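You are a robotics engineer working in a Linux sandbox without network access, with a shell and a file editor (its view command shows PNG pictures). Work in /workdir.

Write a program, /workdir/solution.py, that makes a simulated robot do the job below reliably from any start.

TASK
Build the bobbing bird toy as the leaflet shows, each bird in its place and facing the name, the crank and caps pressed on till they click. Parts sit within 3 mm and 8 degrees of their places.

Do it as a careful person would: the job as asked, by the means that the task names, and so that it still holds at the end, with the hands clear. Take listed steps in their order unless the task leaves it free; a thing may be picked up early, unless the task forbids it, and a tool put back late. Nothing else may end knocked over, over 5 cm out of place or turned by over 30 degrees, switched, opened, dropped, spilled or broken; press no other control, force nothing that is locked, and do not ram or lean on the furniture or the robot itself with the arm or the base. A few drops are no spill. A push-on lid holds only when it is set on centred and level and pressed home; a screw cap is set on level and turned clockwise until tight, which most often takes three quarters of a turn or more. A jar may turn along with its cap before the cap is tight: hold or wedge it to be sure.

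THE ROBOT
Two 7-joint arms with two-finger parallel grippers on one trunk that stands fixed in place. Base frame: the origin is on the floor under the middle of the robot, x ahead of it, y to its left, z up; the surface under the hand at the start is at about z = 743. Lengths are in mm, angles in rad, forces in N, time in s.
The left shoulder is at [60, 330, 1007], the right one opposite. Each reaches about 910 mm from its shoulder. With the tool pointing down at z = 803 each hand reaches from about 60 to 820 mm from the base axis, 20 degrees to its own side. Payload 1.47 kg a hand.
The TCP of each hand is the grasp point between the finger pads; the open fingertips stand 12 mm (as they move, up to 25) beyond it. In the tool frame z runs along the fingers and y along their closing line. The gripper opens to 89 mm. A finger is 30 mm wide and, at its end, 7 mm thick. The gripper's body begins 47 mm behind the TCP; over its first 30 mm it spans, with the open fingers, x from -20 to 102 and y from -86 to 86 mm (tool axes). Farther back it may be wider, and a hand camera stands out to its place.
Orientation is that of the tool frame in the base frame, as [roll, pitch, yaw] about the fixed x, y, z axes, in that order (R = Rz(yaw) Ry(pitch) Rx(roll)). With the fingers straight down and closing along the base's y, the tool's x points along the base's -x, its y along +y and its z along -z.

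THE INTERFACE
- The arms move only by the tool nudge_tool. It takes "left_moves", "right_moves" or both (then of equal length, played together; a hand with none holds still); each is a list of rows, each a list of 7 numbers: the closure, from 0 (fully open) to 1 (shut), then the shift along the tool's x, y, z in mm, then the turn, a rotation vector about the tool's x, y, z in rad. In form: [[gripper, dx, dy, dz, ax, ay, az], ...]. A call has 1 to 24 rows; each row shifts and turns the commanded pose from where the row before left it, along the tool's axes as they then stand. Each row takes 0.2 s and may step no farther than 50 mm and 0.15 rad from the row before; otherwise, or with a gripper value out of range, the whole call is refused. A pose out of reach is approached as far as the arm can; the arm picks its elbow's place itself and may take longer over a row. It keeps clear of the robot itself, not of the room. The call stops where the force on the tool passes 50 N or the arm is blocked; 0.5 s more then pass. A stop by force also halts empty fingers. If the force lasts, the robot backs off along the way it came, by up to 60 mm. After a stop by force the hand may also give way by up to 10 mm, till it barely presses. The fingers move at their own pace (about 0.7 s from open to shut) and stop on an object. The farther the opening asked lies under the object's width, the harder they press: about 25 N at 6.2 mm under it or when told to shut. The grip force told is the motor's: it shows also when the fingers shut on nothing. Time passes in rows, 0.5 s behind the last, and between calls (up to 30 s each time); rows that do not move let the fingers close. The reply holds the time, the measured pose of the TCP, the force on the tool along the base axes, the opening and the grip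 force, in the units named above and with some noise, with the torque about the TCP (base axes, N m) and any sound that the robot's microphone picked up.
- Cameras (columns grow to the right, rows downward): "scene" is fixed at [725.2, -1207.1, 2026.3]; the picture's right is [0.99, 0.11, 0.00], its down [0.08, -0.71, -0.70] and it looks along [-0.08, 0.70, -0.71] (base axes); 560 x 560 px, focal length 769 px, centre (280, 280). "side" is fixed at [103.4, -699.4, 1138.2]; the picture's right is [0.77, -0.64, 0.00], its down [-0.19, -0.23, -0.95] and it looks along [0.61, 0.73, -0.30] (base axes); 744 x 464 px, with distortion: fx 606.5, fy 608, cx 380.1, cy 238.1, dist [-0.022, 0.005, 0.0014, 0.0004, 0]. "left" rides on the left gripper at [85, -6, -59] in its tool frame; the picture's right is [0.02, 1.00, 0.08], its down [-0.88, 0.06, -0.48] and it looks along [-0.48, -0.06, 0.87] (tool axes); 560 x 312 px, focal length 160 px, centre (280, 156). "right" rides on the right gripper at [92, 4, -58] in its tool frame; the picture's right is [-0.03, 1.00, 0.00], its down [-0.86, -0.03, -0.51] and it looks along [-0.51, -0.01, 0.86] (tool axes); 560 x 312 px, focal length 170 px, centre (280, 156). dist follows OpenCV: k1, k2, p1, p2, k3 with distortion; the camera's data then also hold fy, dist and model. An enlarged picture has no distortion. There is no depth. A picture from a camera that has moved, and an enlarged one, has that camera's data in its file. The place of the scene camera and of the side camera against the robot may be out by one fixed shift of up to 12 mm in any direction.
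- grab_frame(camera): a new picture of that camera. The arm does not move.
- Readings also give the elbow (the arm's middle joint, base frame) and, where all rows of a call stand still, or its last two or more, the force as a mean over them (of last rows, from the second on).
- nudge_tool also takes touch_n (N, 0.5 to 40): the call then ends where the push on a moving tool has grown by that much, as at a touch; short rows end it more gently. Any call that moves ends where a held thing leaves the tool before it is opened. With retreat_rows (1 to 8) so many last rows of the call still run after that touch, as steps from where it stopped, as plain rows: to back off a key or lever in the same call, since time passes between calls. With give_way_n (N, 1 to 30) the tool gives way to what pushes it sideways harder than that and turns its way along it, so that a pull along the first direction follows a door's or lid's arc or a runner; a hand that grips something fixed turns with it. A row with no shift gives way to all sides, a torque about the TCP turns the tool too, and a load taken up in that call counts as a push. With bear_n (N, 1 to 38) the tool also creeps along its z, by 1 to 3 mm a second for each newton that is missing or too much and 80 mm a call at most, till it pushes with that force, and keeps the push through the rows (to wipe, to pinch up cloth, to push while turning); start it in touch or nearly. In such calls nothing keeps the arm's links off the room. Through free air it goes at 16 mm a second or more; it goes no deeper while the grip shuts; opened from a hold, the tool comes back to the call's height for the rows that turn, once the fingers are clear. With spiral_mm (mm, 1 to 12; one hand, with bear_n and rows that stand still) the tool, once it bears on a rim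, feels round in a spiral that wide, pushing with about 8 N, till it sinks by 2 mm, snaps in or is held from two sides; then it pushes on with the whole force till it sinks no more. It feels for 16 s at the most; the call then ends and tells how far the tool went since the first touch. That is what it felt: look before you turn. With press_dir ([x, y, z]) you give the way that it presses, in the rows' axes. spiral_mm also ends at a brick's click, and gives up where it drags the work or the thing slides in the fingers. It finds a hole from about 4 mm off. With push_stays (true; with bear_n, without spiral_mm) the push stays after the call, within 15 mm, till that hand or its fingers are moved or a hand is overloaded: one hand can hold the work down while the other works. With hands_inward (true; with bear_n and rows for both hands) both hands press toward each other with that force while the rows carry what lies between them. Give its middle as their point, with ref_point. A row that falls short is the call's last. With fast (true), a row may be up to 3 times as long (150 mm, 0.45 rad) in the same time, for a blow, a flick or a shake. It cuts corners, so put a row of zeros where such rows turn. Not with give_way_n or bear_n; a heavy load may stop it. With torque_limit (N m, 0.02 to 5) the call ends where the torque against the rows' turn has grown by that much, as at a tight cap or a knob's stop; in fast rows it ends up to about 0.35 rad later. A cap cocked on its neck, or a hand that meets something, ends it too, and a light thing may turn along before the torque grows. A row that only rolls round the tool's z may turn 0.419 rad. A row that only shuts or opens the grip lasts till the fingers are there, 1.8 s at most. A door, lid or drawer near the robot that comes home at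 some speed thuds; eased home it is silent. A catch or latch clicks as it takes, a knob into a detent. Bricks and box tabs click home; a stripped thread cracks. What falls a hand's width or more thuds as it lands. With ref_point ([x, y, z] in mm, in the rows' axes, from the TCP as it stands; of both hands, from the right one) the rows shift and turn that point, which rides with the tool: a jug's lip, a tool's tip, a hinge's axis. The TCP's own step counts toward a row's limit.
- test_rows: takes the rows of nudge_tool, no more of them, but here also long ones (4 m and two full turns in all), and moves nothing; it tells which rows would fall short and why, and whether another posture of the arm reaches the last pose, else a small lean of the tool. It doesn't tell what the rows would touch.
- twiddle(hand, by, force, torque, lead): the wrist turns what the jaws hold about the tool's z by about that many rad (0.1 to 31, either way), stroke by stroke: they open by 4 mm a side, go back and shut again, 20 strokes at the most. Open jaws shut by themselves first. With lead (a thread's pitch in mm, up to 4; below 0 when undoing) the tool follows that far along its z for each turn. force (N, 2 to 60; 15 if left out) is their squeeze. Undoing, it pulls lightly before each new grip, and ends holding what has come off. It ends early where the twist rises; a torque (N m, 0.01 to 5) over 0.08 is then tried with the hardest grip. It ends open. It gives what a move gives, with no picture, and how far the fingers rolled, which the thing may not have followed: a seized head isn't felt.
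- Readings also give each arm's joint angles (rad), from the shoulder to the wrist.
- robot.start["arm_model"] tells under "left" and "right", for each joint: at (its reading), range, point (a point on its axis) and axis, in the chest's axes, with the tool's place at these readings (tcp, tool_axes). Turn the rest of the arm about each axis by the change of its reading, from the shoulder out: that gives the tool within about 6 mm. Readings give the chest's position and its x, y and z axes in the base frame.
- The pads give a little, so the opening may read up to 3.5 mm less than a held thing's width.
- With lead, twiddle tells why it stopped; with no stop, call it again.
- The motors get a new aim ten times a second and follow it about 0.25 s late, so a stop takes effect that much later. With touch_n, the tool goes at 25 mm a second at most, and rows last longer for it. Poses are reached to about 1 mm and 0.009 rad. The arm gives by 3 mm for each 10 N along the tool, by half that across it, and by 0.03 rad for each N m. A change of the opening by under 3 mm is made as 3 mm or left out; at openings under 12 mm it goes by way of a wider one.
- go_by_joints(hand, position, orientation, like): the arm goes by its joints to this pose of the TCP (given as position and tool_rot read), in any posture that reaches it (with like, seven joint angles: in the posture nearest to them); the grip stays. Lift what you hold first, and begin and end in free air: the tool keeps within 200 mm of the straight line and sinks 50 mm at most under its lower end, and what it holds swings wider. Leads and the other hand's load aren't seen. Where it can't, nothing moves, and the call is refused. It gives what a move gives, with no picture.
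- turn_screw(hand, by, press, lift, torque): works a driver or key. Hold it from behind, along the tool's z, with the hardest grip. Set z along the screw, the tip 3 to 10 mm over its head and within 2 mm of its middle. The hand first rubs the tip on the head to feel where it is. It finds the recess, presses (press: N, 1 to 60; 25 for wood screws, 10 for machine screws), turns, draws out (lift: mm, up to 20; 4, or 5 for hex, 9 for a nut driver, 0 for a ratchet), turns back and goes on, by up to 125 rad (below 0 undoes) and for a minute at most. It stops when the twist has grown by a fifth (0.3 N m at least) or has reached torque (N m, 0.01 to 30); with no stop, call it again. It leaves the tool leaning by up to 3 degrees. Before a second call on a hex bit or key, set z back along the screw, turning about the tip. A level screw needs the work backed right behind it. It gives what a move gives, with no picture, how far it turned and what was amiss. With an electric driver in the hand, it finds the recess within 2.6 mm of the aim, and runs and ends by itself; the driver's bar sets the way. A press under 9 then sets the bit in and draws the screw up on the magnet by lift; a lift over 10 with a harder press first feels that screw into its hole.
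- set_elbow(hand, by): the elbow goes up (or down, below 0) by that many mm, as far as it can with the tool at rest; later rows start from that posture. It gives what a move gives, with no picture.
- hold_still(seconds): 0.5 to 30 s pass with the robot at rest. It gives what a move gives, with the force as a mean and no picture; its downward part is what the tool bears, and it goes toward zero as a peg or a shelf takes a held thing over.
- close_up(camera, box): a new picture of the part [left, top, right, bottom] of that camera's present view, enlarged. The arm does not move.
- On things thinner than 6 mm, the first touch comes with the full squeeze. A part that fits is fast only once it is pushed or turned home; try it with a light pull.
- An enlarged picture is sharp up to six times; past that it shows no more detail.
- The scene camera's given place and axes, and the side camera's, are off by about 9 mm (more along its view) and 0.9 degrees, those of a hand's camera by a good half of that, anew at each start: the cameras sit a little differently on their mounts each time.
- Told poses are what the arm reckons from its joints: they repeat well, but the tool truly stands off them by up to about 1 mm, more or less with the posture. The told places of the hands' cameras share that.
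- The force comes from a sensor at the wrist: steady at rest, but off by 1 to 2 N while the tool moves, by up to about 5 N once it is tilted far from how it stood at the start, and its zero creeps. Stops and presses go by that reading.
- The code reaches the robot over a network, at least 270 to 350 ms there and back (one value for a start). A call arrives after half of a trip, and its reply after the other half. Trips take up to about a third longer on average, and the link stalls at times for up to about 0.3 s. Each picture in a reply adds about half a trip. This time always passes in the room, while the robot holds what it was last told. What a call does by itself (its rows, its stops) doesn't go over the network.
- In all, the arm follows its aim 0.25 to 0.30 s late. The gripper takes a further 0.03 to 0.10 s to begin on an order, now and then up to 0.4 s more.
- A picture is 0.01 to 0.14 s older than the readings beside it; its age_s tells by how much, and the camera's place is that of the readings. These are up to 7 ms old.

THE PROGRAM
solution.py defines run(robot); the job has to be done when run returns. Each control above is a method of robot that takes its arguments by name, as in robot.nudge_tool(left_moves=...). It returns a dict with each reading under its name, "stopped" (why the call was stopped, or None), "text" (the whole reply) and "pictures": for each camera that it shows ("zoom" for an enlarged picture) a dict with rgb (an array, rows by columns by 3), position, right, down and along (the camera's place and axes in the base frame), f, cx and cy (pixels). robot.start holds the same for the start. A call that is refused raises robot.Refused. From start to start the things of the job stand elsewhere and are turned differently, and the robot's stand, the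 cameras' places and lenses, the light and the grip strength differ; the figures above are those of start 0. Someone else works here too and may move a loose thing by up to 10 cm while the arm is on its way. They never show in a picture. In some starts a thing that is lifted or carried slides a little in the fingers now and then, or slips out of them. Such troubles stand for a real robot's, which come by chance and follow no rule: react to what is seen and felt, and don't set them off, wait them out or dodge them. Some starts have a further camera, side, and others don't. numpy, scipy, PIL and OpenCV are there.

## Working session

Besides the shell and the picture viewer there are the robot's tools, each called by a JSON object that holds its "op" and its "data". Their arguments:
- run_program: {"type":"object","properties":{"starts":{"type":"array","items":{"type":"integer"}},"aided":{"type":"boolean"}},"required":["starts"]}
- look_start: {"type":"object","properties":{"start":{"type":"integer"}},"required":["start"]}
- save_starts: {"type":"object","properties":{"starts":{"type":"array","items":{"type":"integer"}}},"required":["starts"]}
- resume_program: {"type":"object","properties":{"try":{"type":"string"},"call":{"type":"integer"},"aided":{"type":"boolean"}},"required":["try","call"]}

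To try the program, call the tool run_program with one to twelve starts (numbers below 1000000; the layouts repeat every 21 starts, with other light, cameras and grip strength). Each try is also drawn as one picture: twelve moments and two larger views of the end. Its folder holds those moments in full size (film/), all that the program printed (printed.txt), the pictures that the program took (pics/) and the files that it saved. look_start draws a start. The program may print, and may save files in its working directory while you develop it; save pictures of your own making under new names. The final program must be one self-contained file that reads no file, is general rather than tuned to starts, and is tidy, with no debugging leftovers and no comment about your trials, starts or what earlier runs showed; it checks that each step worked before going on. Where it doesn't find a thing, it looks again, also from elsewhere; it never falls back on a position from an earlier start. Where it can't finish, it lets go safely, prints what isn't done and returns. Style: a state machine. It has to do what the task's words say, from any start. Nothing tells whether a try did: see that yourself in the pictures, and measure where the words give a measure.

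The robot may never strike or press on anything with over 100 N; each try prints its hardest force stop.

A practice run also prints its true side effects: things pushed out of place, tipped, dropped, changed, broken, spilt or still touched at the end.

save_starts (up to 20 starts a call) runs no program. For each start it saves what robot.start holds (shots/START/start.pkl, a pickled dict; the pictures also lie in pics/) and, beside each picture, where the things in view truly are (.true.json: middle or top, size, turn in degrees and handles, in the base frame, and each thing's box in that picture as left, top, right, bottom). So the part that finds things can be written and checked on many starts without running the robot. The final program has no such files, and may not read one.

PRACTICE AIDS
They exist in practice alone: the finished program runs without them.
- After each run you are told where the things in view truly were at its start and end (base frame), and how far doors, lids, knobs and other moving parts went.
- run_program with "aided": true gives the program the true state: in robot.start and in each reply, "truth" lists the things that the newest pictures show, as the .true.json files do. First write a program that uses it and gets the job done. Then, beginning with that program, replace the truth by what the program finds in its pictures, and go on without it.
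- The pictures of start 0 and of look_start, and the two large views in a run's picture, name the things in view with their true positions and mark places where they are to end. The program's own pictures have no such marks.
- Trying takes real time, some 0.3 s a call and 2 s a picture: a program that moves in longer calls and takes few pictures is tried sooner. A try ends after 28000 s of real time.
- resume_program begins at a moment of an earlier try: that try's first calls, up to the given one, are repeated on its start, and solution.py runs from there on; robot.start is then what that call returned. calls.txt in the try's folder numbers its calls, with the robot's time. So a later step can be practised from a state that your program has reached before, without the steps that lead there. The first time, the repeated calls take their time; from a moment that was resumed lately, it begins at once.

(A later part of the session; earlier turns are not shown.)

```bash
cd /workdir && cat src/h_plan.py
```

```text
# --------------------------------------------------------------------------- planning holds

HOVER = 70.0  # how high over a part the hand takes its last look
PLAY = 10.0   # how much wider than a part the fingers open
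BRACE_GAP = 30.0
MOST_ASIDE, MOST_TURNED = 3.0, np.radians(8)  # how far from its place a part may sit

Hold = namedtuple("Hold", "cost part arm tool width set_down")


class Step:
    """One part's place in the toy: its pose on the frame, the way and the depth it goes in, and what takes it."""

    def __init__(self, name, frame, place, depth, host=None):
        self.name, self.frame, self.place, self.depth, self.host = name, frame, place, depth, host
        self.way, self.standoff = (-X, 8) if name == "crank" else (-Z, 20)
        self.slack = [2, 2, 0.3] + ([0.05] * 3 if name == "rod" or "bird" in name else [0.002, 0.002, 0.05])
        self.play = 7 if name == "rod" else 3  # how far short of its place a part is in all the same
        self.overrun = -1 if "bird" in name else 3  # a push on a bird would turn the cams and tilt the other rods
        self.part, self.loose = None, name in ("crank", "cap")
        self.askew = 0.0           # what share of its allowance the part takes up in the finished toy
        self.righting = np.eye(4)  # the motion that mends that, in the part's axes

    @property
    def seat(self):
        return self.frame.pose @ self.place

    @property
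    def inward(self):
        return self.frame.pose[:3, :3] @ self.way

    @property
    def mouth(self):
        return self.before(self.seat, 0)[:3, 3]

    def before(self, pose, by):
        """A seated pose drawn back till the part is so many mm before the mouth."""
        return shift(*-self.inward * (self.depth + by)) @ pose

    def holds(self, part):
        """Whether a part sits in this place."""
        if part.name != self.name or part.pose is None:
            return False
        off = inv(nearest_twin(part, self.seat, part.pose)) @ part.pose
        mark = part.shape.centre * (part.kind != "bird")
        spin = angle_between(off[:3, 2], Z) if part.kind in ("camshaft", "crank", "cap") else norm(rotvec(off))
        return norm(apply(off, mark) - mark) < MOST_ASIDE and spin < MOST_TURNED


def building_steps(frame, bird_order, scale):
    """The leaflet's steps, in their order."""
    def step(name, place, depth, host=None):
        lie = frames(0.0, Y, X) if name in ("camshaft", "crank") else np.eye(4)
        return Step(name, frame, shift(*np.multiply(place, scale)) @ lie, depth * scale, host)

    deck_top = DECK_Z + DECK_HEIGHT
    shaft = step("camshaft", (0, 0, SHAFT_Z), POST_TOP - SHAFT_Z + SHAFT_RADIUS)
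    crank = step("crank", (SHOULDER, 0, SHAFT_Z), STUB_END - SHOULDER)
    deck = step("deck", (0, 0, DECK_Z), PIN_TOP - DECK_Z)
    caps = [step("cap", (x, PIN_Y, CAP_Z), PIN_TOP - CAP_Z) for x in (-PIN_X, PIN_X)]
    rods, birds = [], []
    for x, phase, paint in zip((-CAM_PITCH, 0, CAM_PITCH), CAM_PHASES, bird_order):
        foot = ROD_Z + CAM_THROW * np.sin(phase)
        rods.append(step("rod", (x, 0, foot), deck_top - foot, deck))
        birds.append(step(BIRD_NAMES[paint], (x, 0, foot + ROD_LENGTH - SOCKET_DEPTH), SOCKET_DEPTH, rods[-1]))
    return [shaft, crank, deck, *caps, *rods, *birds]


def nearest_twin(part, pose, like):
    """Of the poses in which a part looks just as in a given one, that which is turned most like another."""
    twins = pose @ part.twins
    return twins[np.argmin(norm(rotvec(inv(like) @ twins)))]


def ways_to_hold(part, scale):
    """Tool poses in the part's axes, with the widths held and what each way costs.

    A line is a middle, a closing direction, a width and a cost. A pad place tells where on the pads that
    middle comes: how far from their centre line, how far from their tips, and the cost.
    """
    round_about = spins(Z, 24)[:, :3, 0]
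    corners = [(side * 11, 4, 0.5) for side in (-1, 1)]
    if part.kind == "frame":
        lines = [((x, 0, POST_TOP - 6), line, 2 * POST_HALF, 0) for x in (-PIN_X, PIN_X) for line in (Y, -Y)]
        pads = [(0, 6, 0)]
    elif part.kind == "camshaft":
        lines = [((CAM_THROW * np.cos(phase), CAM_THROW * np.sin(phase), z), line, 2 * CAM_RADIUS, abs(z) / 25)
                 for z, phase in zip((-CAM_PITCH, 0, CAM_PITCH), CAM_PHASES) for line in round_about]
        pads = [(0, 10, 0), (0, 6, 0.2)]
    elif part.kind == "crank":
        lines = [(Z * CRANK_THICKNESS / 2, line, 2 * CRANK_RADIUS, 0) for line in round_about]
        lines += [(Z * CRANK_THICKNESS / 2 + 12 * out, line, CRANK_THICKNESS, 2)
                  for out in round_about[::4] for line in (Z, -Z)]
        pads = [(10, 10, 0), (-10, 10, 0), (0, 4, 0.5), *corners]
    elif part.kind == "deck":
        lines = [((x, 0, DECK_HEIGHT / 2), line, 2 * DECK_HALF[1], (x / 40) ** 2)
                 for x in (-55, -30, 0, 30, 55) for line in (Y, -Y)]
        lines += [((0, y, DECK_HEIGHT / 2), line, DECK_HEIGHT, 1) for y in (-18, 18) for line in (Z, -Z)]
        pads = [(0, 5.5, 0), (0, 2, 0.2), (0, -4.3, 2.5), *corners]
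    elif part.kind == "cap":
        lines = [(Z * 7.5, X, 2 * CAP_RADIUS, 0), (Z * 9, X, 2 * CAP_RADIUS, 0.4), (Z * 9.7, Z, CAP_HEIGHT, 2)]
        pads = [(0, 5, 0), (7, 3, 0.25), (-7, 3, 0.25), *corners]
    elif part.kind == "rod":
        lines = [(Z * (ROD_LENGTH - 9), X, 2 * ROD_HALF, 0), (Z * ROD_LENGTH / 2, Z, ROD_LENGTH, 2)]
        pads = [(0, 10, 0), (0, 3, 0.4), (12.5, 2.3, 0.6), (-12.5, 2.3, 0.6)]
    else:
        flanks = [((0, -1, 27.5), side * np.array([np.cos(roll), 0, np.sin(roll)]), 2 * BIRD_HALF + 8 * roll ** 2,
                   2 * abs(roll) ** 0.5) for roll in np.radians(range(-30, 31, 10)) for side in (-1, 1)]
        socket = [(Z * z, line, 20.3, cost) for z, cost in ((8.5, 2), (5, 3))
                  for line in round_about if abs(line[1]) > 0.9]
        head_to_foot = [((0, -11, 24.5), line, 49, 3) for line in (Z, -Z)]
        beak_to_tail = [((0, 2.4, 39.4), line, 73.1, 4) for line in (Y, -Y)]
        lines = flanks + socket + head_to_foot + beak_to_tail
        pads = [(0, 10, 0), (0, 5, 0.3), *corners]
    tools, widths, costs = [], [], []
    for (middle, line, width, line_cost), (across, deep, pad_cost) in itertools.product(lines, pads):
        axes = spins(line, 36)[:, :3, :3] @ unit(np.cross(line, Z if abs(line[2]) < 0.9 else X))
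        poses = frames(np.multiply(middle, scale), np.cross(line, axes), axes)
        tools += list(poses @ shift(-across, 0, deep - fingertip(width * scale)))
        widths += [width * scale] * len(axes)
        costs += [line_cost + pad_cost] * len(axes)
    return np.array(tools), np.array(widths), np.array(costs)


def clear_of(shape, arm, grasps, widths, margin):
    """Whether the opened hand stays off a shape at each of some tool poses, given in the shape's axes."""
    points = np.vstack([shape.skin[::len(shape.skin) // int(6 * shape.radius) + 1], shape.corners[::3]])
    clear = np.zeros(len(grasps), bool)
    for width in np.unique(widths):
        some = np.flatnonzero(widths == width)
        for batch in np.array_split(some, len(some) // 200 + 1):
            clear[batch] = arm.hand(width + PLAY)[0].distance(apply(inv(grasps[batch]), points)).min(1) > margin
    return clear


def roomy_ways_to_hold(bench, part, shape):
    grasps, widths, costs = ways_to_hold(part, bench.scale)
    clear = clear_of(shape, bench.arms[0], grasps, widths, 3)
    return grasps[clear], widths[clear], costs[clear]


def backed_off(tools, by):
    """Tool poses moved as nearly upward as goes with the pads staying in their planes."""
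    tools, line = tools.copy(), tools[..., :3, 1]
    tools[..., :3, 3] += by * unit(Z - line * line[..., 2:])
    return tools


def hovering(tools):
    return shift(0, 0, HOVER - 25) @ backed_off(tools, 25)


def from_above(tools, lenient):
    return (tools[..., 2, 2] < -0.42 + 0.08 * lenient) & (abs(tools[..., 2, 1]) < 0.58 + 0.08 * lenient)


def awkwardness(arm, tools, widths, terrain, lenient=False):
    """What it costs to close or open the fingers at each of some tool poses; infinite where it can't be done."""
    most_strain, least = (1.15, 0) if lenient else (1.0, 2)
    costs = np.full(tools.shape[:-2], np.inf)
    upright = from_above(tools, lenient)
    tools, widths = tools[upright], np.broadcast_to(widths, upright.shape)[upright].round()
    strain = np.maximum(arm.strain(tools, terrain), arm.strain(hovering(tools)))
    cost = strain ** 2 + angle_between(tools[:, :3, 2], -Z) + abs(tools[:, 2, 1])
    cost[strain > most_strain] = np.inf
    for mishap in arm.mishaps:
        cost += 1.5 * np.exp(-np.sum(((tools - mishap) / [0.5, 0.5, 0.5, 120]) ** 2, axis=(1, 2)))
    for width in np.unique(widths):
        shut, wide = arm.hand(width)[1], arm.hand(width + PLAY)[1]
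        shut_tips, tips = (points[points[:, 2] > fingertip(width) - 10] for points in (shut, wide))
        checks = [(points, least, lift, np.inf) for points, lift
                  in ((wide[::24], 0), (shut_tips, 0), (wide[::6], 25), (wide, 0), (tips, 7), (tips, 14), (tips, 21))]
        checks += [(wide[::3], 5, 0, 0.4), (tips, 5, 14, 0.4)]
        for points, margin, lift, price in checks:
            left = np.flatnonzero((widths == width) & np.isfinite(cost))
            for batch in np.array_split(left, len(left) * len(points) // 50000 + 1):
                cost[batch[terrain.room(apply(backed_off(tools[batch], lift), points), margin) < 0]] += price
    costs[upright] = cost
    return costs


def free_spots(bench, part):
    """Roomy places on the board, away from the frame's ends: one handy for each arm and one for both."""
    frame = bench.parts[0]
    work_room = Bulk([box((-170, 170), (-55, 55), (0, 50))])
    heights = Terrain(bench.terrain([part]).heights, [(work_room, frame.pose)]).heights
    spots = apply(bench.board, grid((-120, 80), (-300, 300), 10))
    bare = np.uint8(abs(heights - bench.board[2, 3]) < 1)
    room = Terrain(cv2.distanceTransform(bare, cv2.DIST_L2, 5), []).height(spots)
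    reaches = [norm(spots - arm.shoulder) for arm in bench.arms]
    return spots[list({np.argmax(10 * np.minimum(room, part.shape.radius + 25) - np.maximum(reach, 620) + room / 10)
                       for reach in (*reaches, np.max(reaches, axis=0))})]


def resting_poses(bench, part, sides):
    """Poses in which a part may be put down on one of its first so many undersides, and the rank of that side."""
    poses = [part.lying(underside) for underside in part.undersides[:sides]]
    poses = [(rank, pose) for rank, some in enumerate(poses) for pose in some[::len(some) // (48 // sides + 1) + 1]]
    return [(rank, shift(*spot) @ pose) for spot in free_spots(bench, part) for rank, pose in poses]


def underside_rank(part):
    """Which of its undersides a part lies on; 0 is the usual one."""
    return np.min((part.pose @ part.twins)[:, 2, :3] @ np.transpose(part.undersides), axis=0).argmin()


def just_above(part, pose):
    """The pose in which to let go of a part that the fingers can't take all the way down: it settles by itself."""
    if part.kind == "deck":
        return shift(0, 0, 20) @ pose @ turn(X * np.radians(57) * np.sign(part.pose[2, 1]), part.shape.centre)
    return shift(0, 0, 11) @ pose


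class Holds:
    """The ways to hold a part for a step, and what each costs by arm, twin and grasp."""

    def __init__(self, bench, part, step, ignoring=()):
        self.bench, self.part, self.step, self.terrain = bench, part, step, bench.terrain([part, *ignoring])
        self.grasps, self.widths, self.costs = roomy_ways_to_hold(bench, part, part.shape)
        if part is step.part and part.kind == "crank":
            self.grasps = shift(0, 0, 3) @ self.grasps  # in the finished toy, the deck is close behind it
        self.overhung = abs(apply(inv(self.grasps), part.shape.corners)[..., 1]).max(1) > self.widths / 2 + 4
        self.taking, self.seating = self.prices(part.pose), self.prices(step.seat).min(1, keepdims=True)
        if part.kind == "crank":
            outside, (bracer, _, _, brace) = step.before(step.seat, step.standoff), plan_brace(bench, self.terrain)
            self.seating = np.maximum(self.seating, self.prices(outside))
            self.seating[bench.arms.index(bracer)] = np.inf
            if brace is None or self.terrain.room(apply(outside, part.shape.skin), 4) < 2:
                self.seating[:] = np.inf

    def prices(self, pose, which=slice(None)):
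        """What each hold costs as the part lies in a pose; the fingers also have to get past the part itself."""
        bench, poses, widths = self.bench, pose @ self.part.twins, self.widths[which]
        tools = poses[:, None] @ self.grasps[which]
        costs = np.array([awkwardness(arm, tools, widths, self.terrain, bench.cramped) for arm in bench.arms])
        for lift in (8, 16, 24):
            twin, k = np.nonzero(np.isfinite(costs).any(0) & self.overhung[which])
            passing = inv(poses[twin]) @ backed_off(tools[twin, k], lift)
            costs[:, twin, k] += np.where(clear_of(self.part.shape, bench.arms[0], passing, widths[k], 1), 0, np.inf)
        return costs + self.costs[which] / 2

    def promising(self, pose, prices):
        """The cheapest grasps among those that keep the fingers above the board as the part lies in a pose."""
        tools = (pose @ self.part.twins)[:, None] @ self.grasps
        x, y, z, height = np.moveaxis(tools[..., 2, :], -1, 0)
        lowest = height + z * fingertip(self.widths) - 16 * abs(x) - abs(y) * self.widths / 2
        good = np.any(from_above(tools, self.bench.cramped) & (lowest > self.bench.board[2, 3]), axis=0)
        return np.argsort(np.where(good, prices.min((0, 1)), np.inf))[:100]

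    def cheapest(self, totals, set_down=None):
        hand, twin, k = np.unravel_index(totals.argmin(), totals.shape)
        tool = self.part.pose @ self.part.twins[twin] @ self.grasps[k]
        return Hold(totals.min(), self.part, self.bench.arms[hand], tool, self.widths[k], set_down)

    def best(self):
        """The best hold that takes the part to its seat or, where no single one does that well, to a better place."""
        direct = self.cheapest(self.taking + self.seating)
        if direct.cost < 4 or np.isinf(self.taking.min() + self.seating.min()):
            return direct
        return min(direct, self.aside(direct.cost), key=lambda hold: hold.cost)

    def aside(self, limit=np.inf):
        """The best hold that puts the part down where it is good to take anew."""
        part, best = self.part, self.cheapest(self.taking + np.inf)
        present = 0 if part.kind == "camshaft" else underside_rank(part)
        lying = resting_poses(self.bench, part, present + 1)
        places = [(pose, pose, rank, 2 + 20 * (part.kind == "camshaft")) for rank, pose in lying]
        if part.kind == "camshaft":
            places = [(pose, pose, 0, 2) for pose in self.step.seat @ spins(Z, 24)] + places
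        places += [(just_above(part, pose), pose, rank, 4) for rank, pose in lying if rank < present]
        tilts = angle_between(((self.step.seat @ part.twins)[:, None] @ self.grasps)[..., :3, 2], -Z).min(0)
        for release, pose, rank, price in places:
            prospects = np.minimum(self.seating, 10 + 6 * rank + 12 * tilts * (part.kind == "camshaft"))
            first, last = self.promising(release, self.taking), self.promising(pose, prospects)
            totals = np.full(self.taking.shape, np.inf)
            totals[..., first] = self.taking[..., first] + self.prices(release, first).min(1, keepdims=True) + price
            if totals.min() < min(best.cost, limit):
                onward = np.min(self.prices(pose, last) + prospects[..., last], initial=45)
                hold = self.cheapest(totals + onward + (onward > 10) * 2 * self.bench.chance.random(), release)
                best = min(best, hold, key=lambda hold: hold.cost)
        return best


def toy_slides(bench, members):
    """Holds on a post that slide the toy to free places on the board, the nearest first."""
    frame = bench.parts[0]
    start, toy, terrain = frame.pose, joined(frame, members), bench.terrain([frame, *members])
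    grasps, widths, _ = roomy_ways_to_hold(bench, frame, toy)
    moves = [[*aside, 0, 0, angle] for aside in grid((-120, 80), (-120, 120), 40) for angle in (0, -0.4, 0.4)]
    for move in sorted(moves, key=lambda move: norm(move[:2]) + 100 * abs(move[5]))[1:]:
        pose = nudged(start, move, (0, 0, 0))
        swept = apply(np.array(straight_way(start, pose, 8)[1:]), toy.skin)
        borne = bench.floor.height(apply(pose, grid((-80, 80), (-30, 30), 20))).min() > bench.board[2, 3] - 1
        if borne and terrain.room(swept, 5).min() > -3:
            costs = np.array([awkwardness(arm, np.array([start @ grasps, pose @ grasps]), widths, terrain).sum(0)
                              for arm in bench.arms])
            hand, k = np.unravel_index(costs.argmin(), costs.shape)
            if np.isfinite(costs.min()):
                yield Hold(costs.min(), frame, bench.arms[hand], start @ grasps[k], widths[k], pose)


def poking_pose(arm, point, way, gap, terrain):
    """A tool pose that has the fingertips on a point, to push or to bear along a way; None if there is no room."""
    tip, choices = fingertip(gap), []
    if way[2] < -0.9:
        for heading, lean in itertools.product(spins(Z, 24), np.radians([0, -10, 10, -20, 20, -30, 30])):
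            pose = frames(point, heading[:3, 0], -Z) @ turn(Y * lean, (0, 0, 8))
            choices.append((pose @ shift(0, 0, -tip), 2 * abs(lean)))
    else:
        leans, rolls = np.radians([12, 20, 30]), np.radians([0, -10, 10, -20, 20])
        for side, lean, roll in itertools.product((-1, 1), leans, rolls):
            pose = frames(point, -side * unit(way * [1, 1, 0]), -Z) @ turn(X * roll) @ turn(-Y * side * lean)
            choices.append((pose @ shift(side * 15, 0, 2 - tip), 0.3 * (side < 0)))
    tools, costs = map(np.array, zip(*choices))
    costs = costs + np.max([awkwardness(arm, shift(*-way * back) @ tools, gap, terrain) for back in (8, 14)], axis=0)
    return tools[costs.argmin()] if np.isfinite(costs.min()) else None


def plan_brace(bench, terrain):
    """The arm, point, way and tool pose that hold the far post against a push on the crank."""
    frame = bench.parts[0].pose
    point, way = apply(frame, np.array([-POST_OUTER, 0, SHAFT_Z]) * bench.scale), frame[:3, 0]
    arm = min(bench.arms, key=lambda arm: arm.shoulder @ way)
    return arm, point, way, poking_pose(arm, point, way, BRACE_GAP, terrain)
```

```bash
cd /workdir && cat /tmp/fin.py && cat src/i_job.py
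```

```text
import sys; sys.dont_write_bytecode=True
exec(open('/workdir/dev/env.py').read())
cv2.setNumThreads(1)
def load(f):
    d=json.load(open(f[:-4]+'.json')); d['file']=f; return d
def mosaics(ds):
    out=[]
    for d in ds:
        if out and out[-1][-1]['n']==d['n']-1 and abs(out[-1][-1]['f']-d['f'])<0.2 and norm(np.subtract(out[-1][-1]['position'],d['position']))<5: out[-1].append(d)
        else: out.append([d])
    res=[]
    for g in out:
        w=sum(abs(d['cy']-g[0]['cy'])<1 for d in g)
        if len(g)%w: continue
        d={**g[0],'rgb':np.vstack([np.hstack([cv2.imread(s['file'])[:,:,::-1] for s in g[k:k+w]]) for k in range(0,len(g),w)])}
        p=Picture(d,camera_pose(d)); p.n=d['n']; p.tiles=len(g); p.d=g[0]; res.append(p)
    return res
def zooms(R):
    calls=[l.split()[-1] for l in open(R+'calls.txt')]
    fs=sorted(glob.glob(R+'pics/*_zoom.png'),key=lambda f:int(os.path.basename(f).split('_')[0])); ns=[i for i,c in enumerate(calls) if c=='close_up']; assert len(fs)==len(ns)
    return [dict(load(f),n=n) for f,n in zip(fs,ns)]
def pic(d):
    p=Picture(dict(d,rgb=cv2.imread(d['file'])[:,:,::-1].copy()),camera_pose(d)); p.n=d['n']; return p
def stops(Z_):
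    out=[]
    for d in Z_:
        if out and out[-1][-1]['n']==d['n']-1: out[-1].append(d)
        else: out.append([d])
    return out
def cal_input(S,k):
    S=S[17*k:17*k+17]; first=[pic(d) for d in S[0]]; assert len(first)==4
    P=[(pic(g[-1]),int(i>=8)) for i,g in enumerate(S[1:]) if i%8<5 or abs(g[-1]['f']-g[0]['f'])>3]
    board,scale,_=find_board(first[:2],WORK_PLACE[2]); sh=frame_shape(scale)
    pose=search(first[2:4],sh,headings(np.eye(4),range(0,180,6)),apply(board,grid((-160,100),(-240,240),6)),5)[0][1]
    return [p for p,_ in P],[h for _,h in P],pose,scale
def join(g):
    w=sum(abs(d['cy']-g[0]['cy'])<5 for d in g)
    d={**g[0],'rgb':np.vstack([np.hstack([cv2.imread(x['file'])[:,:,::-1] for x in g[k:k+w]]) for k in range(0,len(g),w)])}
    return Picture(d,camera_pose(d))
def job_after_calibration(R):
    S=stops(zooms(R)); k=open(R+'printed.txt').read().count("looking:")
    st=dict(rec('024_start160')['start']); job=Job(type('Rb',(),{'start':st,'Refused':KeyError})); b=job.bench
    P,Hs,pose,scale=cal_input(S,k); board=find_board([pic(d) for d in S[17*k][:2]],WORK_PLACE[2])[0]
    fixes,pose,scale,found=calibrate(P,Hs,pose,scale)
    mat=apply(board,grid((-130,130),(-330,330),10)); job.survey=[]
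    def prep(g,h):
        p=join(g); p.pose=p.pose@fixes[h]; a=b.arms[h]; p.screens=[(a.hand(88)[0],p.pose@inv(a.mount))]; p.mat_tint=a.mat_tint; return p
    for h in (0,1):
        sv=[prep([d for d in g if abs(d['f']-g[0]['f'])<1.2][:max(len(g)//2*2,1)],h) for g in S[17*k+6+8*h:17*k+9+8*h]]
        b.arms[h].mat_tint=np.median(np.vstack([p.tints(mat[p.shows(mat)]) for p in sv]),axis=0)
        for p in sv: p.mat_tint=b.arms[h].mat_tint
        job.survey+=sv
    for p,h in zip(P,Hs): p.pose=p.pose@fixes[h]
    b.set_board(refine_board(job.survey+P,shift(0,0,pose[2,3]-board[2,3])@board,scale),scale)
    job.frame=Part('frame',scale); job.frame.pose=pose
    b.parts=[job.frame,Part('deck',scale),Part('camshaft',scale)]+[Part('bird',scale,p) for p in BIRD_NAMES]+[Part(k,scale) for k in("crank","rod","rod","rod","cap","cap")]
    job.prep=prep; job.S=S
    return job


# --------------------------------------------------------------------------- the job

FRAME_DOUBTS = [10, 10, 1, 0.002, 0.002, 0.1]  # of its shift and turn, as a single picture shows it


class State(Enum):
    FIND_BOARD = auto()
    CALIBRATE = auto()
    FIND_PARTS = auto()
    READ_LEAFLET = auto()
    PLAN = auto()
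    APPROACH = auto()
    GRASP = auto()
    SET_DOWN = auto()
    SLIDE_TOY = auto()
    CARRY = auto()
    LINE_UP = auto()
    INSERT = auto()
    RELEASE = auto()
    PRESS = auto()
    RECOVER = auto()
    INSPECT = auto()
    STRAIGHTEN = auto()
    FINISH = auto()
    DONE = auto()


class Job:
    """The state machine: each state is a method that returns the next state."""

    def __init__(self, robot):
        self.robot, self.bench = robot, Bench(robot)
        self.frame = self.step = self.hold = self.lookout = self.goal = None
        self.steps, self.survey, self.brace = [], [], []
        self.state, self.counts = State.FIND_BOARD, Counter()

    def run(self):
        while self.state is not State.DONE:
            LOG("==", self.state.name)
            DUMP(self, self.state)
            try:
                self.state = getattr(self, self.state.name.lower())()
            except (Trouble, self.robot.Refused, ValueError) as trouble:
                print("%s: %s" % (self.step.name if self.step else "looking", trouble))
                LOG("TROUBLE", _tb.format_exc() if isinstance(trouble, ValueError) else trouble)
                self.state = self.after_trouble()

    def after_trouble(self):
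        """Tries again after a fresh look, or gives up when one step has gone wrong too often."""
        if self.hold:
            self.hold.arm.mishaps.append(self.hold.arm.pose)
        if self.state is State.FINISH:
            return State.DONE
        if self.count("troubles") > (8 if self.steps else 3):
            return State.FINISH
        return State.RECOVER if self.steps else State.FIND_BOARD

    def count(self, what):
        """Counts how often something has come to pass in the present step."""
        self.counts[self.step, what] += 1
        return self.counts[self.step, what]

    # ---- getting ready

    def find_board(self):
        bench = self.bench
        area = WORK_PLACE + grid((-210, 220), (-480, 560), 40)
        for arm in bench.arms:
            elsewhere = shift(*bench.chance.uniform((0, -40, 0), (60, 40, 60)) * bool(self.counts))
            arm.swing_to(elsewhere @ bench.resting_pose(arm))
        board, scale, found = find_board([arm.look(area) for arm in bench.arms], WORK_PLACE[2])
        if found < 0.5:
            raise Trouble("the board isn't seen")
        bench.parts = []
        bench.set_board(board, scale, unknown_height=115)
        self.frame = Part("frame", scale)
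        spots = apply(board, grid((-160, 100), (-240, 240), 6))
        pictures = [arm.look(np.vstack([spots, spots + 100 * Z])) for arm in bench.arms]
        found = search(pictures, self.frame.shape, headings(np.eye(4), range(0, 180, 6)), spots, 5)
        if not found:
            raise Trouble("the frame isn't seen")
        self.frame.pose = found[0][1]
        return State.CALIBRATE

    def half_of_board(self, arm):
        return apply(self.bench.board, grid((-200, 170), sorted((0, 385 * arm.sign)), 46))

    def calibrate(self):
        """Looks at the frame from near and at the board from afar, and fits cameras, scale and board to that."""
        bench, frame = self.bench, self.frame
        pictures, hands, surveys = [], [], ([], [])
        for hand, arm in enumerate(bench.arms):
            near = bench.viewpoints(arm, apply(frame.pose, frame.shape.corners), 235, 5)
            for pose in near:
                bench.travel(arm, pose)
                pictures.append(bench.look_at(arm, frame.shape, frame.pose, 22))
            for pose in bench.viewpoints(arm, self.half_of_board(arm), 390, 3):
                bench.travel(arm, pose)
                surveys[hand].append(bench.look(arm, self.half_of_board(arm), 1.3))
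                if surveys[hand][-1].shows(apply(frame.pose, frame.shape.corners)).mean() > 0.3:
                    pictures.append(bench.look_at(arm, frame.shape, frame.pose, 25))
            bench.rest(arm)
            hands += [hand] * (len(pictures) - len(hands))
        fixes, pose, scale, found = calibrate(pictures, hands, frame.pose, bench.scale)
        LOG("calibration", scale, found, *[np.r_[f[:3, 3], 1000 * rotvec(f)] for f in fixes])
        if min(np.median(found[np.equal(hands, hand)]) for hand in (0, 1)) < 0.7:
            raise Trouble("the pictures of the frame don't agree")
        for picture, hand in zip(pictures, hands):
            picture.pose = picture.pose @ fixes[hand]
        mat = apply(bench.board, grid((-130, 130), (-330, 330), 10))
        for arm, fix, survey in zip(bench.arms, fixes, surveys):
            arm.set_mount(arm.mount @ fix)
            arm.mat_tint = np.median(np.vstack([picture.tints(mat[picture.shows(mat)]) for picture in survey]), axis=0)
            for picture in survey:
                picture.pose, picture.mat_tint = picture.pose @ fix, arm.mat_tint
        self.survey = surveys[0] + surveys[1]
        board = shift(0, 0, pose[2, 3] - bench.board[2, 3]) @ bench.board
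        bench.set_board(refine_board(self.survey + pictures, board, scale), scale)
        self.frame = Part("frame", scale)
        self.frame.pose = pose
        bench.parts = [self.frame, Part("deck", scale), Part("camshaft", scale)]
        bench.parts += [Part("bird", scale, paint) for paint in BIRD_NAMES]
        bench.parts += [Part(kind, scale) for kind in ("crank", "rod", "rod", "rod", "cap", "cap")]
        return State.FIND_PARTS

    def find_parts(self):
        self.seek(self.survey)
        if self.missing() and self.count("searches") < 2:
            raise Trouble("not found: " + ", ".join(part.name for part in self.missing()))
        return State.READ_LEAFLET

    def read_leaflet(self):
        bench = self.bench
        sheet = bench.board @ shift(BOARD_HALF[0] * bench.scale + 25, 0, -BOARD_THICKNESS) @ turn(-Y * np.radians(58))
        pictures, self.survey = self.survey, []
        for y in (-130, -60, 0, 130):
            sureness, order = max((read_bird_order(picture, sheet) for picture in pictures), key=lambda read: read[0])
            LOG("leaflet", sureness, order)
            if sureness > 0.4:
                self.steps = building_steps(self.frame, order, bench.scale)
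                return State.PLAN
            pictures = bench.look_round(apply(sheet, (50, y, 0)), 130, 2)
        raise Trouble("the leaflet can't be read")

    # ---- finding and following parts

    def missing(self):
        return [part for part in self.bench.parts if part.pose is None]

    def spot(self, pictures, spots, least):
        """Gives the missing parts the places on some spots at which the pictures show them."""
        bench = self.bench
        terrain = Terrain(bench.floor.heights, bench.bodies())
        for name in dict.fromkeys(part.name for part in self.missing()):
            wanted = [part for part in self.missing() if part.name == name]
            shape = wanted[0].shape
            for score, pose in sightings(pictures, wanted[0], spots, bench.bodies(), terrain, len(wanted)):
                skin = apply(pose, shape.skin)
                buried = sum(np.mean(body.distance(apply(inv(at), skin)) < 0.5) for body, at in bench.bodies()[1:])
                buried += np.mean(skin[:, 2] < bench.floor.height(skin) - 5)
                if wanted and score > least and buried < 0.15:
                    wanted.pop().pose = right_way_round(pictures, wanted[-1], pose, bench.bodies())
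                    LOG("found", name, score, apply(pose, shape.centre), pose[:3, 0], pose[:3, 2])

    def seek(self, pictures, near=None):
        """Finds the missing parts: in the given pictures, near a point if one is given, else all over the table."""
        bench = self.bench
        spots = grid((200, 950), (-650, 750), 2)
        x, y = apply(inv(bench.board), spots)[:, :2].T
        spots = spots[(x > -300) & (x < 180) & (abs(y) < 440)]
        spots[:, 2] = bench.floor.height(spots)
        on_board = spots[:, 2] > bench.board[2, 3] - 1
        for least in (SURE, SURE, (SURE + LIKELY) / 2, LIKELY)[near is None:]:
            if not self.missing():
                break
            pictures = pictures or self.look_all_over()
            on_things = np.c_[spots[:, :2], Terrain(0, bench.bodies()).height(spots)]
            for places in (spots[on_board], spots[~on_board], on_things[on_things[:, 2] > 0]):
                self.spot(pictures, places if near is None else places[norm((places - near)[:, :2]) < 180], least)
            pictures = near = None

    def look_all_over(self):
        bench, pictures = self.bench, []
        for arm in bench.arms:
            if not arm.load:
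                bench.rest(bench.other(arm))
                arm.set_gap(WIDEST_GAP)
                for pose in bench.viewpoints(arm, self.half_of_board(arm), 350, 3):
                    bench.travel(arm, pose)
                    pictures.append(bench.look(arm, self.half_of_board(arm), 1.6))
        return pictures

    def built(self):
        return [step.part for step in self.steps if step.part]

    def spare(self):
        """The parts that lie about."""
        others = self.built() + self.missing() + [arm.load for arm in self.bench.arms]
        return [part for part in self.bench.parts[1:] if part not in others]

    def refit(self, pictures, part, doubts, start=None):
        """Whether the pictures show a part about where it was; if so, its exact place is noted."""
        members = [member for member in self.built() if member.kind == "deck" and part is self.frame]
        shape, screens = joined(part, members), self.bench.bodies([part, *members])
        score, pose = best_fit(pictures, shape, part.pose if start is None else start, doubts, screens)
        LOG("refit", part.name, score, apply(pose, part.shape.centre) - apply(part.pose, part.shape.centre), 57.3 * rotvec(pose @ inv(part.pose)))
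        SHOW(pictures, shape, pose, screens)
        if score > LIKELY:
            self.shift_part(part, pose)
        return score > LIKELY

    def shift_part(self, part, pose):
        """Notes a part's pose; the frame takes along what is built into it."""
        for member in self.built() * (part is self.frame) + [part]:
            member.pose = pose @ inv(part.pose) @ member.pose

    def follow(self, arm, part, doubts, start=None):
        if not self.refit([self.bench.look_at(arm, part.shape, part.pose)], part, doubts, start):
            raise Trouble("the %s isn't where it should be" % part.name)

    def level_frame(self):
        """The frame's pose, set level on the board."""
        pose = self.frame.pose
        return frames([*pose[:2, 3], self.bench.board[2, 3]], unit(pose[:3, 0] * [1, 1, 0]), Z)

    def follow_frame(self, arm):
        """Measures the frame as this hand's camera sees it from where it is."""
        self.follow(arm, self.frame, FRAME_DOUBTS, self.level_frame())

    def follow_crank(self, crank):
        """Measures how the crank is turned about its axis, from the side on which its knob shows."""
        pictures = self.bench.look_round(apply(crank.pose, crank.shape.centre), 50, 2, side=crank.pose[:3, 2])
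        start = right_way_round(pictures, crank, crank.pose, self.bench.bodies([crank]))
        if not self.refit(pictures, crank, level_doubts(crank.shape), start):
            raise Trouble("the crank isn't where it should be")

    def take_stock(self, centre):
        """Looks round a place, and finds anew whatever is no longer there as it was."""
< truncated lines 299-429 >
...t brings the held part to a pose, or to one of several."""
        arm, part, terrain = self.hold.arm, self.hold.part, self.bench.terrain()
        tools = (poses.reshape(-1, 1, 4, 4) @ part.twins @ inv(part.in_hand)).reshape(-1, 4, 4)
        for lift in (0, 3, 8):
            costs = awkwardness(arm, shift(0, 0, lift) @ tools, arm.gap, terrain, lenient=lift > 0)
            if np.isfinite(costs.min()):
                return tools[np.argmin(costs + 0.03 * abs(solve_joints(arm.shoulder, tools)[0][:, 6] - arm.joints[6]))]
        raise Trouble("it can't be put there as it now sits in the fingers")

    def set_down(self):
        arm, part = self.hold.arm, self.hold.part
        self.bench.travel(arm, shift(0, 0, HOVER) @ self.tool_for(self.hold.set_down))
        self.feel_in_hand()
        self.put_down(self.tool_for(self.hold.set_down))
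        part.pose = nearest_twin(part, self.hold.set_down, part.pose)
        self.follow(arm, part, level_doubts(part.shape))
        if part.kind == "crank":
            self.follow_crank(part)
        return State.PLAN

    def put_down(self, tool):
        self.hold.arm.glide(shift(0, 0, -3) @ tool, pace=4, touch_n=4)
        self.let_go()

    def put_aside(self):
        """Frees the hand: the part is laid on a bare spot, on a steady side if that can be done."""
        bench, arm, part = self.bench, self.hold.arm, self.hold.part
        try:
            tool = self.tool_for(np.array([pose for _, pose in resting_poses(bench, part, 2)]))
        except Trouble:
            corners = apply(part.pose, part.shape.corners)
            spot = min(free_spots(bench, part), key=lambda spot: norm(spot - arm.shoulder))
            tool = shift(*spot - [*corners.mean(0)[:2], corners[:, 2].min()]) @ arm.pose
        bench.travel(arm, shift(0, 0, HOVER) @ tool)
        self.put_down(tool)

    def let_go(self):
        arm = self.hold.arm
        arm.glide(arm.pose)
        arm.load = None
        arm.set_gap(max(arm.gap, self.hold.width) + PLAY)
        arm.move_to(backed_off(arm.pose, 25), hovering(arm.pose), pace=12)

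    def carry(self):
        """Brings the part to a place over its seat from which the camera sees that seat."""
        bench, arm, step = self.bench, self.hold.arm, self.step
        self.lookout = step.before(self.tool_for(step.seat), 20)
        if step.name == "crank":
            self.lookout = shift(0, 0, 50) @ self.lookout
        else:
            hosts = [step.host.part] if step.host else []
            mouths = [cap.mouth for cap in self.steps if cap.name == "cap"] if step.name == "deck" else [step.mouth]
            points = np.vstack([ball_points(mouth, 7) for mouth in mouths])
            self.lookout = bench.vantage(arm, self.lookout, [self.frame, *hosts], points)
        LOG("vantage", (self.lookout - step.before(self.tool_for(step.seat), 20))[:3, 3])
        bench.travel(arm, self.lookout)
        if step.name == "crank":
            self.follow_frame(arm)
            self.set_brace()
        self.counts[step, "misses"] = 0
        return State.LINE_UP

    def line_up(self):
        """Measures the seat and the held part with the same camera, from the same place."""
        bench, arm, part, step, frame = self.bench, self.hold.arm, self.hold.part, self.step, self.frame
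        self.feel_in_hand()
        self.follow_frame(arm)
        astray = np.zeros(3)
        if step.host:
            host = step.host.part
            seat = nearest_twin(host, step.host.seat, host.pose)
            self.follow(arm, host, step.host.slack, seat)
            astray = apply(host.pose @ inv(seat), step.mouth) - step.mouth
        elif step.name == "cap":
            pin = bench.look(arm, ball_points(step.mouth, 15))
            pose = fit_pose([pin], frame.shape, frame.pose, [1, 1] + [1e-5] * 4, (1.5, 1, 0.5), bench.bodies([frame]))
            SHOW([pin], frame.shape, pose, bench.bodies([frame]))
            astray = (pose - frame.pose)[:3, 3]
        LOG("host", astray)
        self.goal = shift(*astray) @ nearest_twin(part, step.seat, part.pose) @ inv(part.in_hand)
        return State.INSERT

    def set_brace(self):
        """Sets the free hand's fingers behind the far post, so that the frame bears the push on the crank."""
        arm, point, way, pose = plan_brace(self.bench, self.bench.terrain())
        if pose is None:
            raise Trouble("there is no room to hold the frame")
        arm.set_gap(BRACE_GAP)
        self.bench.travel(arm, shift(*50 * Z - 12 * way) @ pose, make_room=False)
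        self.brace = [(arm, point, way)]
        arm.move_to(shift(*-12 * way) @ pose, pace=5, touch_n=6)
        arm.glide(pose, pace=3, touch_n=4)

    def lift_brace(self):
        while self.brace:
            arm, _, way = self.brace.pop()
            arm.move_to(shift(*-8 * way) @ arm.pose, shift(*60 * Z - 8 * way) @ arm.pose, pace=8)
            self.bench.rest(arm)

    def insert(self):
        """Slides the part in; where it won't go, it is drawn back to be measured anew and tried a little aside."""
        arm, part, step, inward = self.hold.arm, self.hold.part, self.step, self.step.inward
        clicks, misses = arm.clicks, self.counts[step, "misses"]
        aside = apply(turn(inward * 2.4 * misses), 1.2 * misses ** 0.5 * self.frame.pose[:3, 1])
        goal = shift(*aside) @ self.goal
        outside = step.before(goal, step.standoff)
        above = arm.raised(outside, self.lookout[2, 3])
        if norm((outside - arm.pose)[:3, 3]) > 5:
            arm.move_to(above, outside, pace=10, touch_n=8)
        arm.settle_at(step.before(goal, 3), step.mouth - 3 * inward, inward)
        self.count("insertions")
        short = self.work_in(goal)
        if short > step.play and arm.clicks == clicks:
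            arm.move_to(outside, above, self.lookout, pace=8)
            if self.count("misses") > 3:
                raise Trouble("it doesn't go in")
            return State.LINE_UP
        if step.name == "rod" and abs(short) > 2:
            for borne in (other for other in self.steps if step in (other, other.host)):
                borne.place = shift(0, 0, short) @ borne.place
        if step.loose and arm.clicks == clicks:
            press_home([(arm, apply(part.pose, (0, 0, 7)), inward), *self.brace], short + (3 if self.brace else 2))
        step.loose &= arm.clicks == clicks
        LOG("seated", step.name, arm.clicks - clicks, (arm.pose - goal)[:3, 3])
        return State.RELEASE

    def work_in(self, goal):
        """Pushes the part gently on, and rocks it ever wider where it catches. Tells how far short it stays."""
        arm, step, inward = self.hold.arm, self.step, self.step.inward
        clicks, home = arm.clicks, shift(*inward * ((goal - arm.aim)[:3, 3] @ inward)) @ arm.aim
        for overrun, radius in zip((step.overrun, 3, 3, 3, 3), (1.5, 2.5, 3.5, 4.5, 0)):
            arm.glide(shift(*overrun * inward) @ home, pace=2.5, touch_n=5)
            short = (goal - arm.pose)[:3, 3] @ inward
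            LOG("short", step.name, short, (arm.pose - goal)[:3, 3], "MISS", self.counts[step, "misses"], radius, arm.side, "F", arm.force)
            if arm.gap < 4:
                raise Trouble("the fingers are empty")
            if short < step.play or arm.clicks > clicks or not radius:
                return short
            point, twist = step.seat[:3, 3] - short * inward, radius / max(self.hold.part.shape.radius, 35)
            arm.rock(shift(*-short * inward) @ home, point, inward, radius, twist)

    def release(self):
        arm, part, step = self.hold.arm, self.hold.part, self.step
        self.let_go()
        self.lift_brace()
        self.follow_frame(arm)
        self.follow(arm, part, step.slack, nearest_twin(part, step.seat, part.pose))
        LOG("check", part.name, apply(inv(self.frame.pose) @ part.pose, part.shape.centre) - apply(step.place, part.shape.centre))
        if not step.holds(part):
            raise Trouble("it doesn't seem to sit right")
        return State.PLAN

    def press(self):
        """A part that sits in place but hasn't clicked is pushed home with shut fingers."""
        bench, step = self.bench, self.step
        point = apply(step.seat, Z * bench.scale * (CAP_HEIGHT if step.name == "cap" else CRANK_THICKNESS))
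        arm = min(bench.arms, key=lambda arm: norm(point - 300 * step.inward - arm.shoulder))
        pose = poking_pose(arm, point, step.inward, 0, bench.terrain())
        if pose is None:
            raise Trouble("there is no room to press it")
        on_frame, clicks = inv(self.frame.pose) @ pose, arm.clicks
        bench.rest(bench.other(arm))
        arm.set_gap(0)
        bench.travel(arm, shift(*50 * Z - 10 * step.inward) @ pose)
        self.follow_frame(arm)
        if step.name == "crank":
            self.set_brace()
        pose = self.frame.pose @ on_frame
        arm.move_to(shift(*-10 * step.inward) @ pose, pace=5, touch_n=6)
        arm.glide(shift(*3 * step.inward) @ pose, pace=2.5, touch_n=5)
        press_home([(arm, point, step.inward), *self.brace], 8)
        step.loose &= arm.clicks == clicks
        arm.move_to(shift(*-8 * step.inward) @ pose, shift(*60 * Z - 8 * step.inward) @ pose, pace=8)
        self.lift_brace()
        return State.PLAN

    def free_hands(self):
        """Draws the hands back from whatever they touch, and notes whether a part is still held."""
        for arm in self.bench.arms:
            if arm.pose[2, 3] < self.bench.board[2, 3] + 220:
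                arm.glide(arm.pose, arm.raised(arm.pose, arm.pose[2, 3] + 50), pace=8)
            else:
                arm.glide(arm.pose)
            if arm.gap < 4:
                arm.load = None
        self.brace = []

    def recover(self):
        self.free_hands()
        part = self.hold.part if self.hold else self.frame
        if self.hold and self.hold.arm.load:
            before = self.frame.pose
            self.take_stock(before[:3, 3])
            if norm((self.frame.pose - before)[:3, 3]) > 4 and self.hold.set_down is None:
                return State.CARRY
            self.put_aside()
        self.take_stock((self.frame if part.pose is None else part).pose[:3, 3])
        return State.PLAN

    # ---- the end

    def inspect(self):
        """Looks the finished toy over: a bird that has left its place is put on again, a part askew set straight."""
        pictures = self.bench.look_round(apply(self.frame.pose, (0, 0, 90)), 115, 3, 2.2)
        if not self.refit(pictures, self.frame, level_doubts(self.frame.shape)):
            raise Trouble("the toy isn't where it was")
        for step in self.steps[-3:]:
            if not (self.refit(pictures, step.part, free_doubts(step.part.shape)) and step.holds(step.part)):
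                step.part = None
            LOG("final", step.name, *([(inv(step.seat) @ step.part.pose)[:3, 3], 57.3 * rotvec(inv(step.seat) @ step.part.pose)] if step.part else []))
        if len(self.built()) < len(self.steps):
            raise Trouble("a bird doesn't sit right")
        self.measure_leans(pictures, self.steps[-3:])
        self.measure_spin(self.steps[1])
        for step in self.steps:
            if step.askew > 0.7:
                holds = Holds(self.bench, step.part, step)
                self.step, self.hold = step, holds.cheapest(holds.taking + holds.prices(step.part.pose @ step.righting))
                LOG("askew", step.name, step.askew, self.hold.cost, self.hold.arm.side, self.hold.tool[:3, 1:].T.ravel())
                if np.isfinite(self.hold.cost) and self.count("straightenings") <= 5:
                    return State.APPROACH
        return State.FINISH

    def measure_leans(self, pictures, steps):
        """Notes how far each bird leans, measured in each picture against the frame in that same picture.

        The deck has play on its pins, so it is first measured apart from the frame. A bird's righting
        leads it a little past upright, which draws the foot of its rod back under it.
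        """
        readings, pivot = {step: [] for step in steps}, Z * (SOCKET_DEPTH - 0.75 * ROD_LENGTH)
        for part in (self.frame, self.steps[2].part):
            screens = self.bench.bodies([part])
            part.pose = fit_pose(pictures, part.shape, part.pose, FRAME_DOUBTS, (2, 1, 0.6), screens)
        for picture in pictures:
            framed = self.refit([picture], self.frame, FRAME_DOUBTS, self.level_frame())
            for step, leans in readings.items():
                if framed and self.refit([picture], step.part, step.slack, step.seat):
                    middle = step.part.shape.centre
                    leans.append((apply(inv(step.seat) @ step.part.pose, middle) - middle) * (1, 1, 0))
                    lean = np.median(leans, axis=0)
                    step.askew = norm(lean) / MOST_ASIDE
                    step.righting = turn(np.cross(lean + 1.1 * unit(lean), Z) / norm(middle - pivot), pivot)
        LOG("leans", *[(step.name, round(3 * float(step.askew), 1), [round(float(l[1]), 1) for l in leans]) for step, leans in readings.items()])

    def measure_spin(self, step):
        """Notes how far the work on rods and birds has turned the shaft, as the crank shows it."""
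        step.part.pose = step.seat
        self.follow_crank(step.part)
        spin = rotvec(inv(step.seat) @ step.part.pose)[2]
        step.askew, step.righting = abs(spin) / MOST_TURNED, turn(-Z * np.clip(spin, -0.25, 0.25))
        LOG("spin", 57.3 * spin)

    def straighten(self):
        """Turns the gripped crank back, or leads the gripped bird upright; come what may, the fingers then open."""
        arm, part = self.hold.arm, self.hold.part
        grasp, part.pose = inv(part.pose) @ arm.pose, part.pose @ self.step.righting
        with suppress(Trouble, self.robot.Refused):
            arm.settle_at(part.pose @ grasp, apply(part.pose, part.shape.centre), Z)
        LOG("straightened", self.step.name, arm.force)
        return State.RELEASE

    def finish(self):
        """Leaves the hands empty and clear, and tells how far the job got."""
        for _ in range(3):
            try:
                self.free_hands()
                if self.hold and self.hold.arm.load:
                    self.put_aside()
                for arm in self.bench.arms:
                    self.bench.rest(arm)
                break
            except (Trouble, self.robot.Refused) as trouble:
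                print("clearing the hands: %s" % trouble)
        undone = [step.name + " (no click)" for step in self.steps if step.part and step.loose]
        undone += [step.name + " (askew)" for step in self.steps if step.part and step.askew > 1]
        undone += [step.name for step in self.steps if not step.part] if self.steps else ["the whole toy"]
        print("Not done: " + ", ".join(undone) if undone else "The toy is built.")
        return State.DONE


def run(robot):
    Job(robot).run()
```

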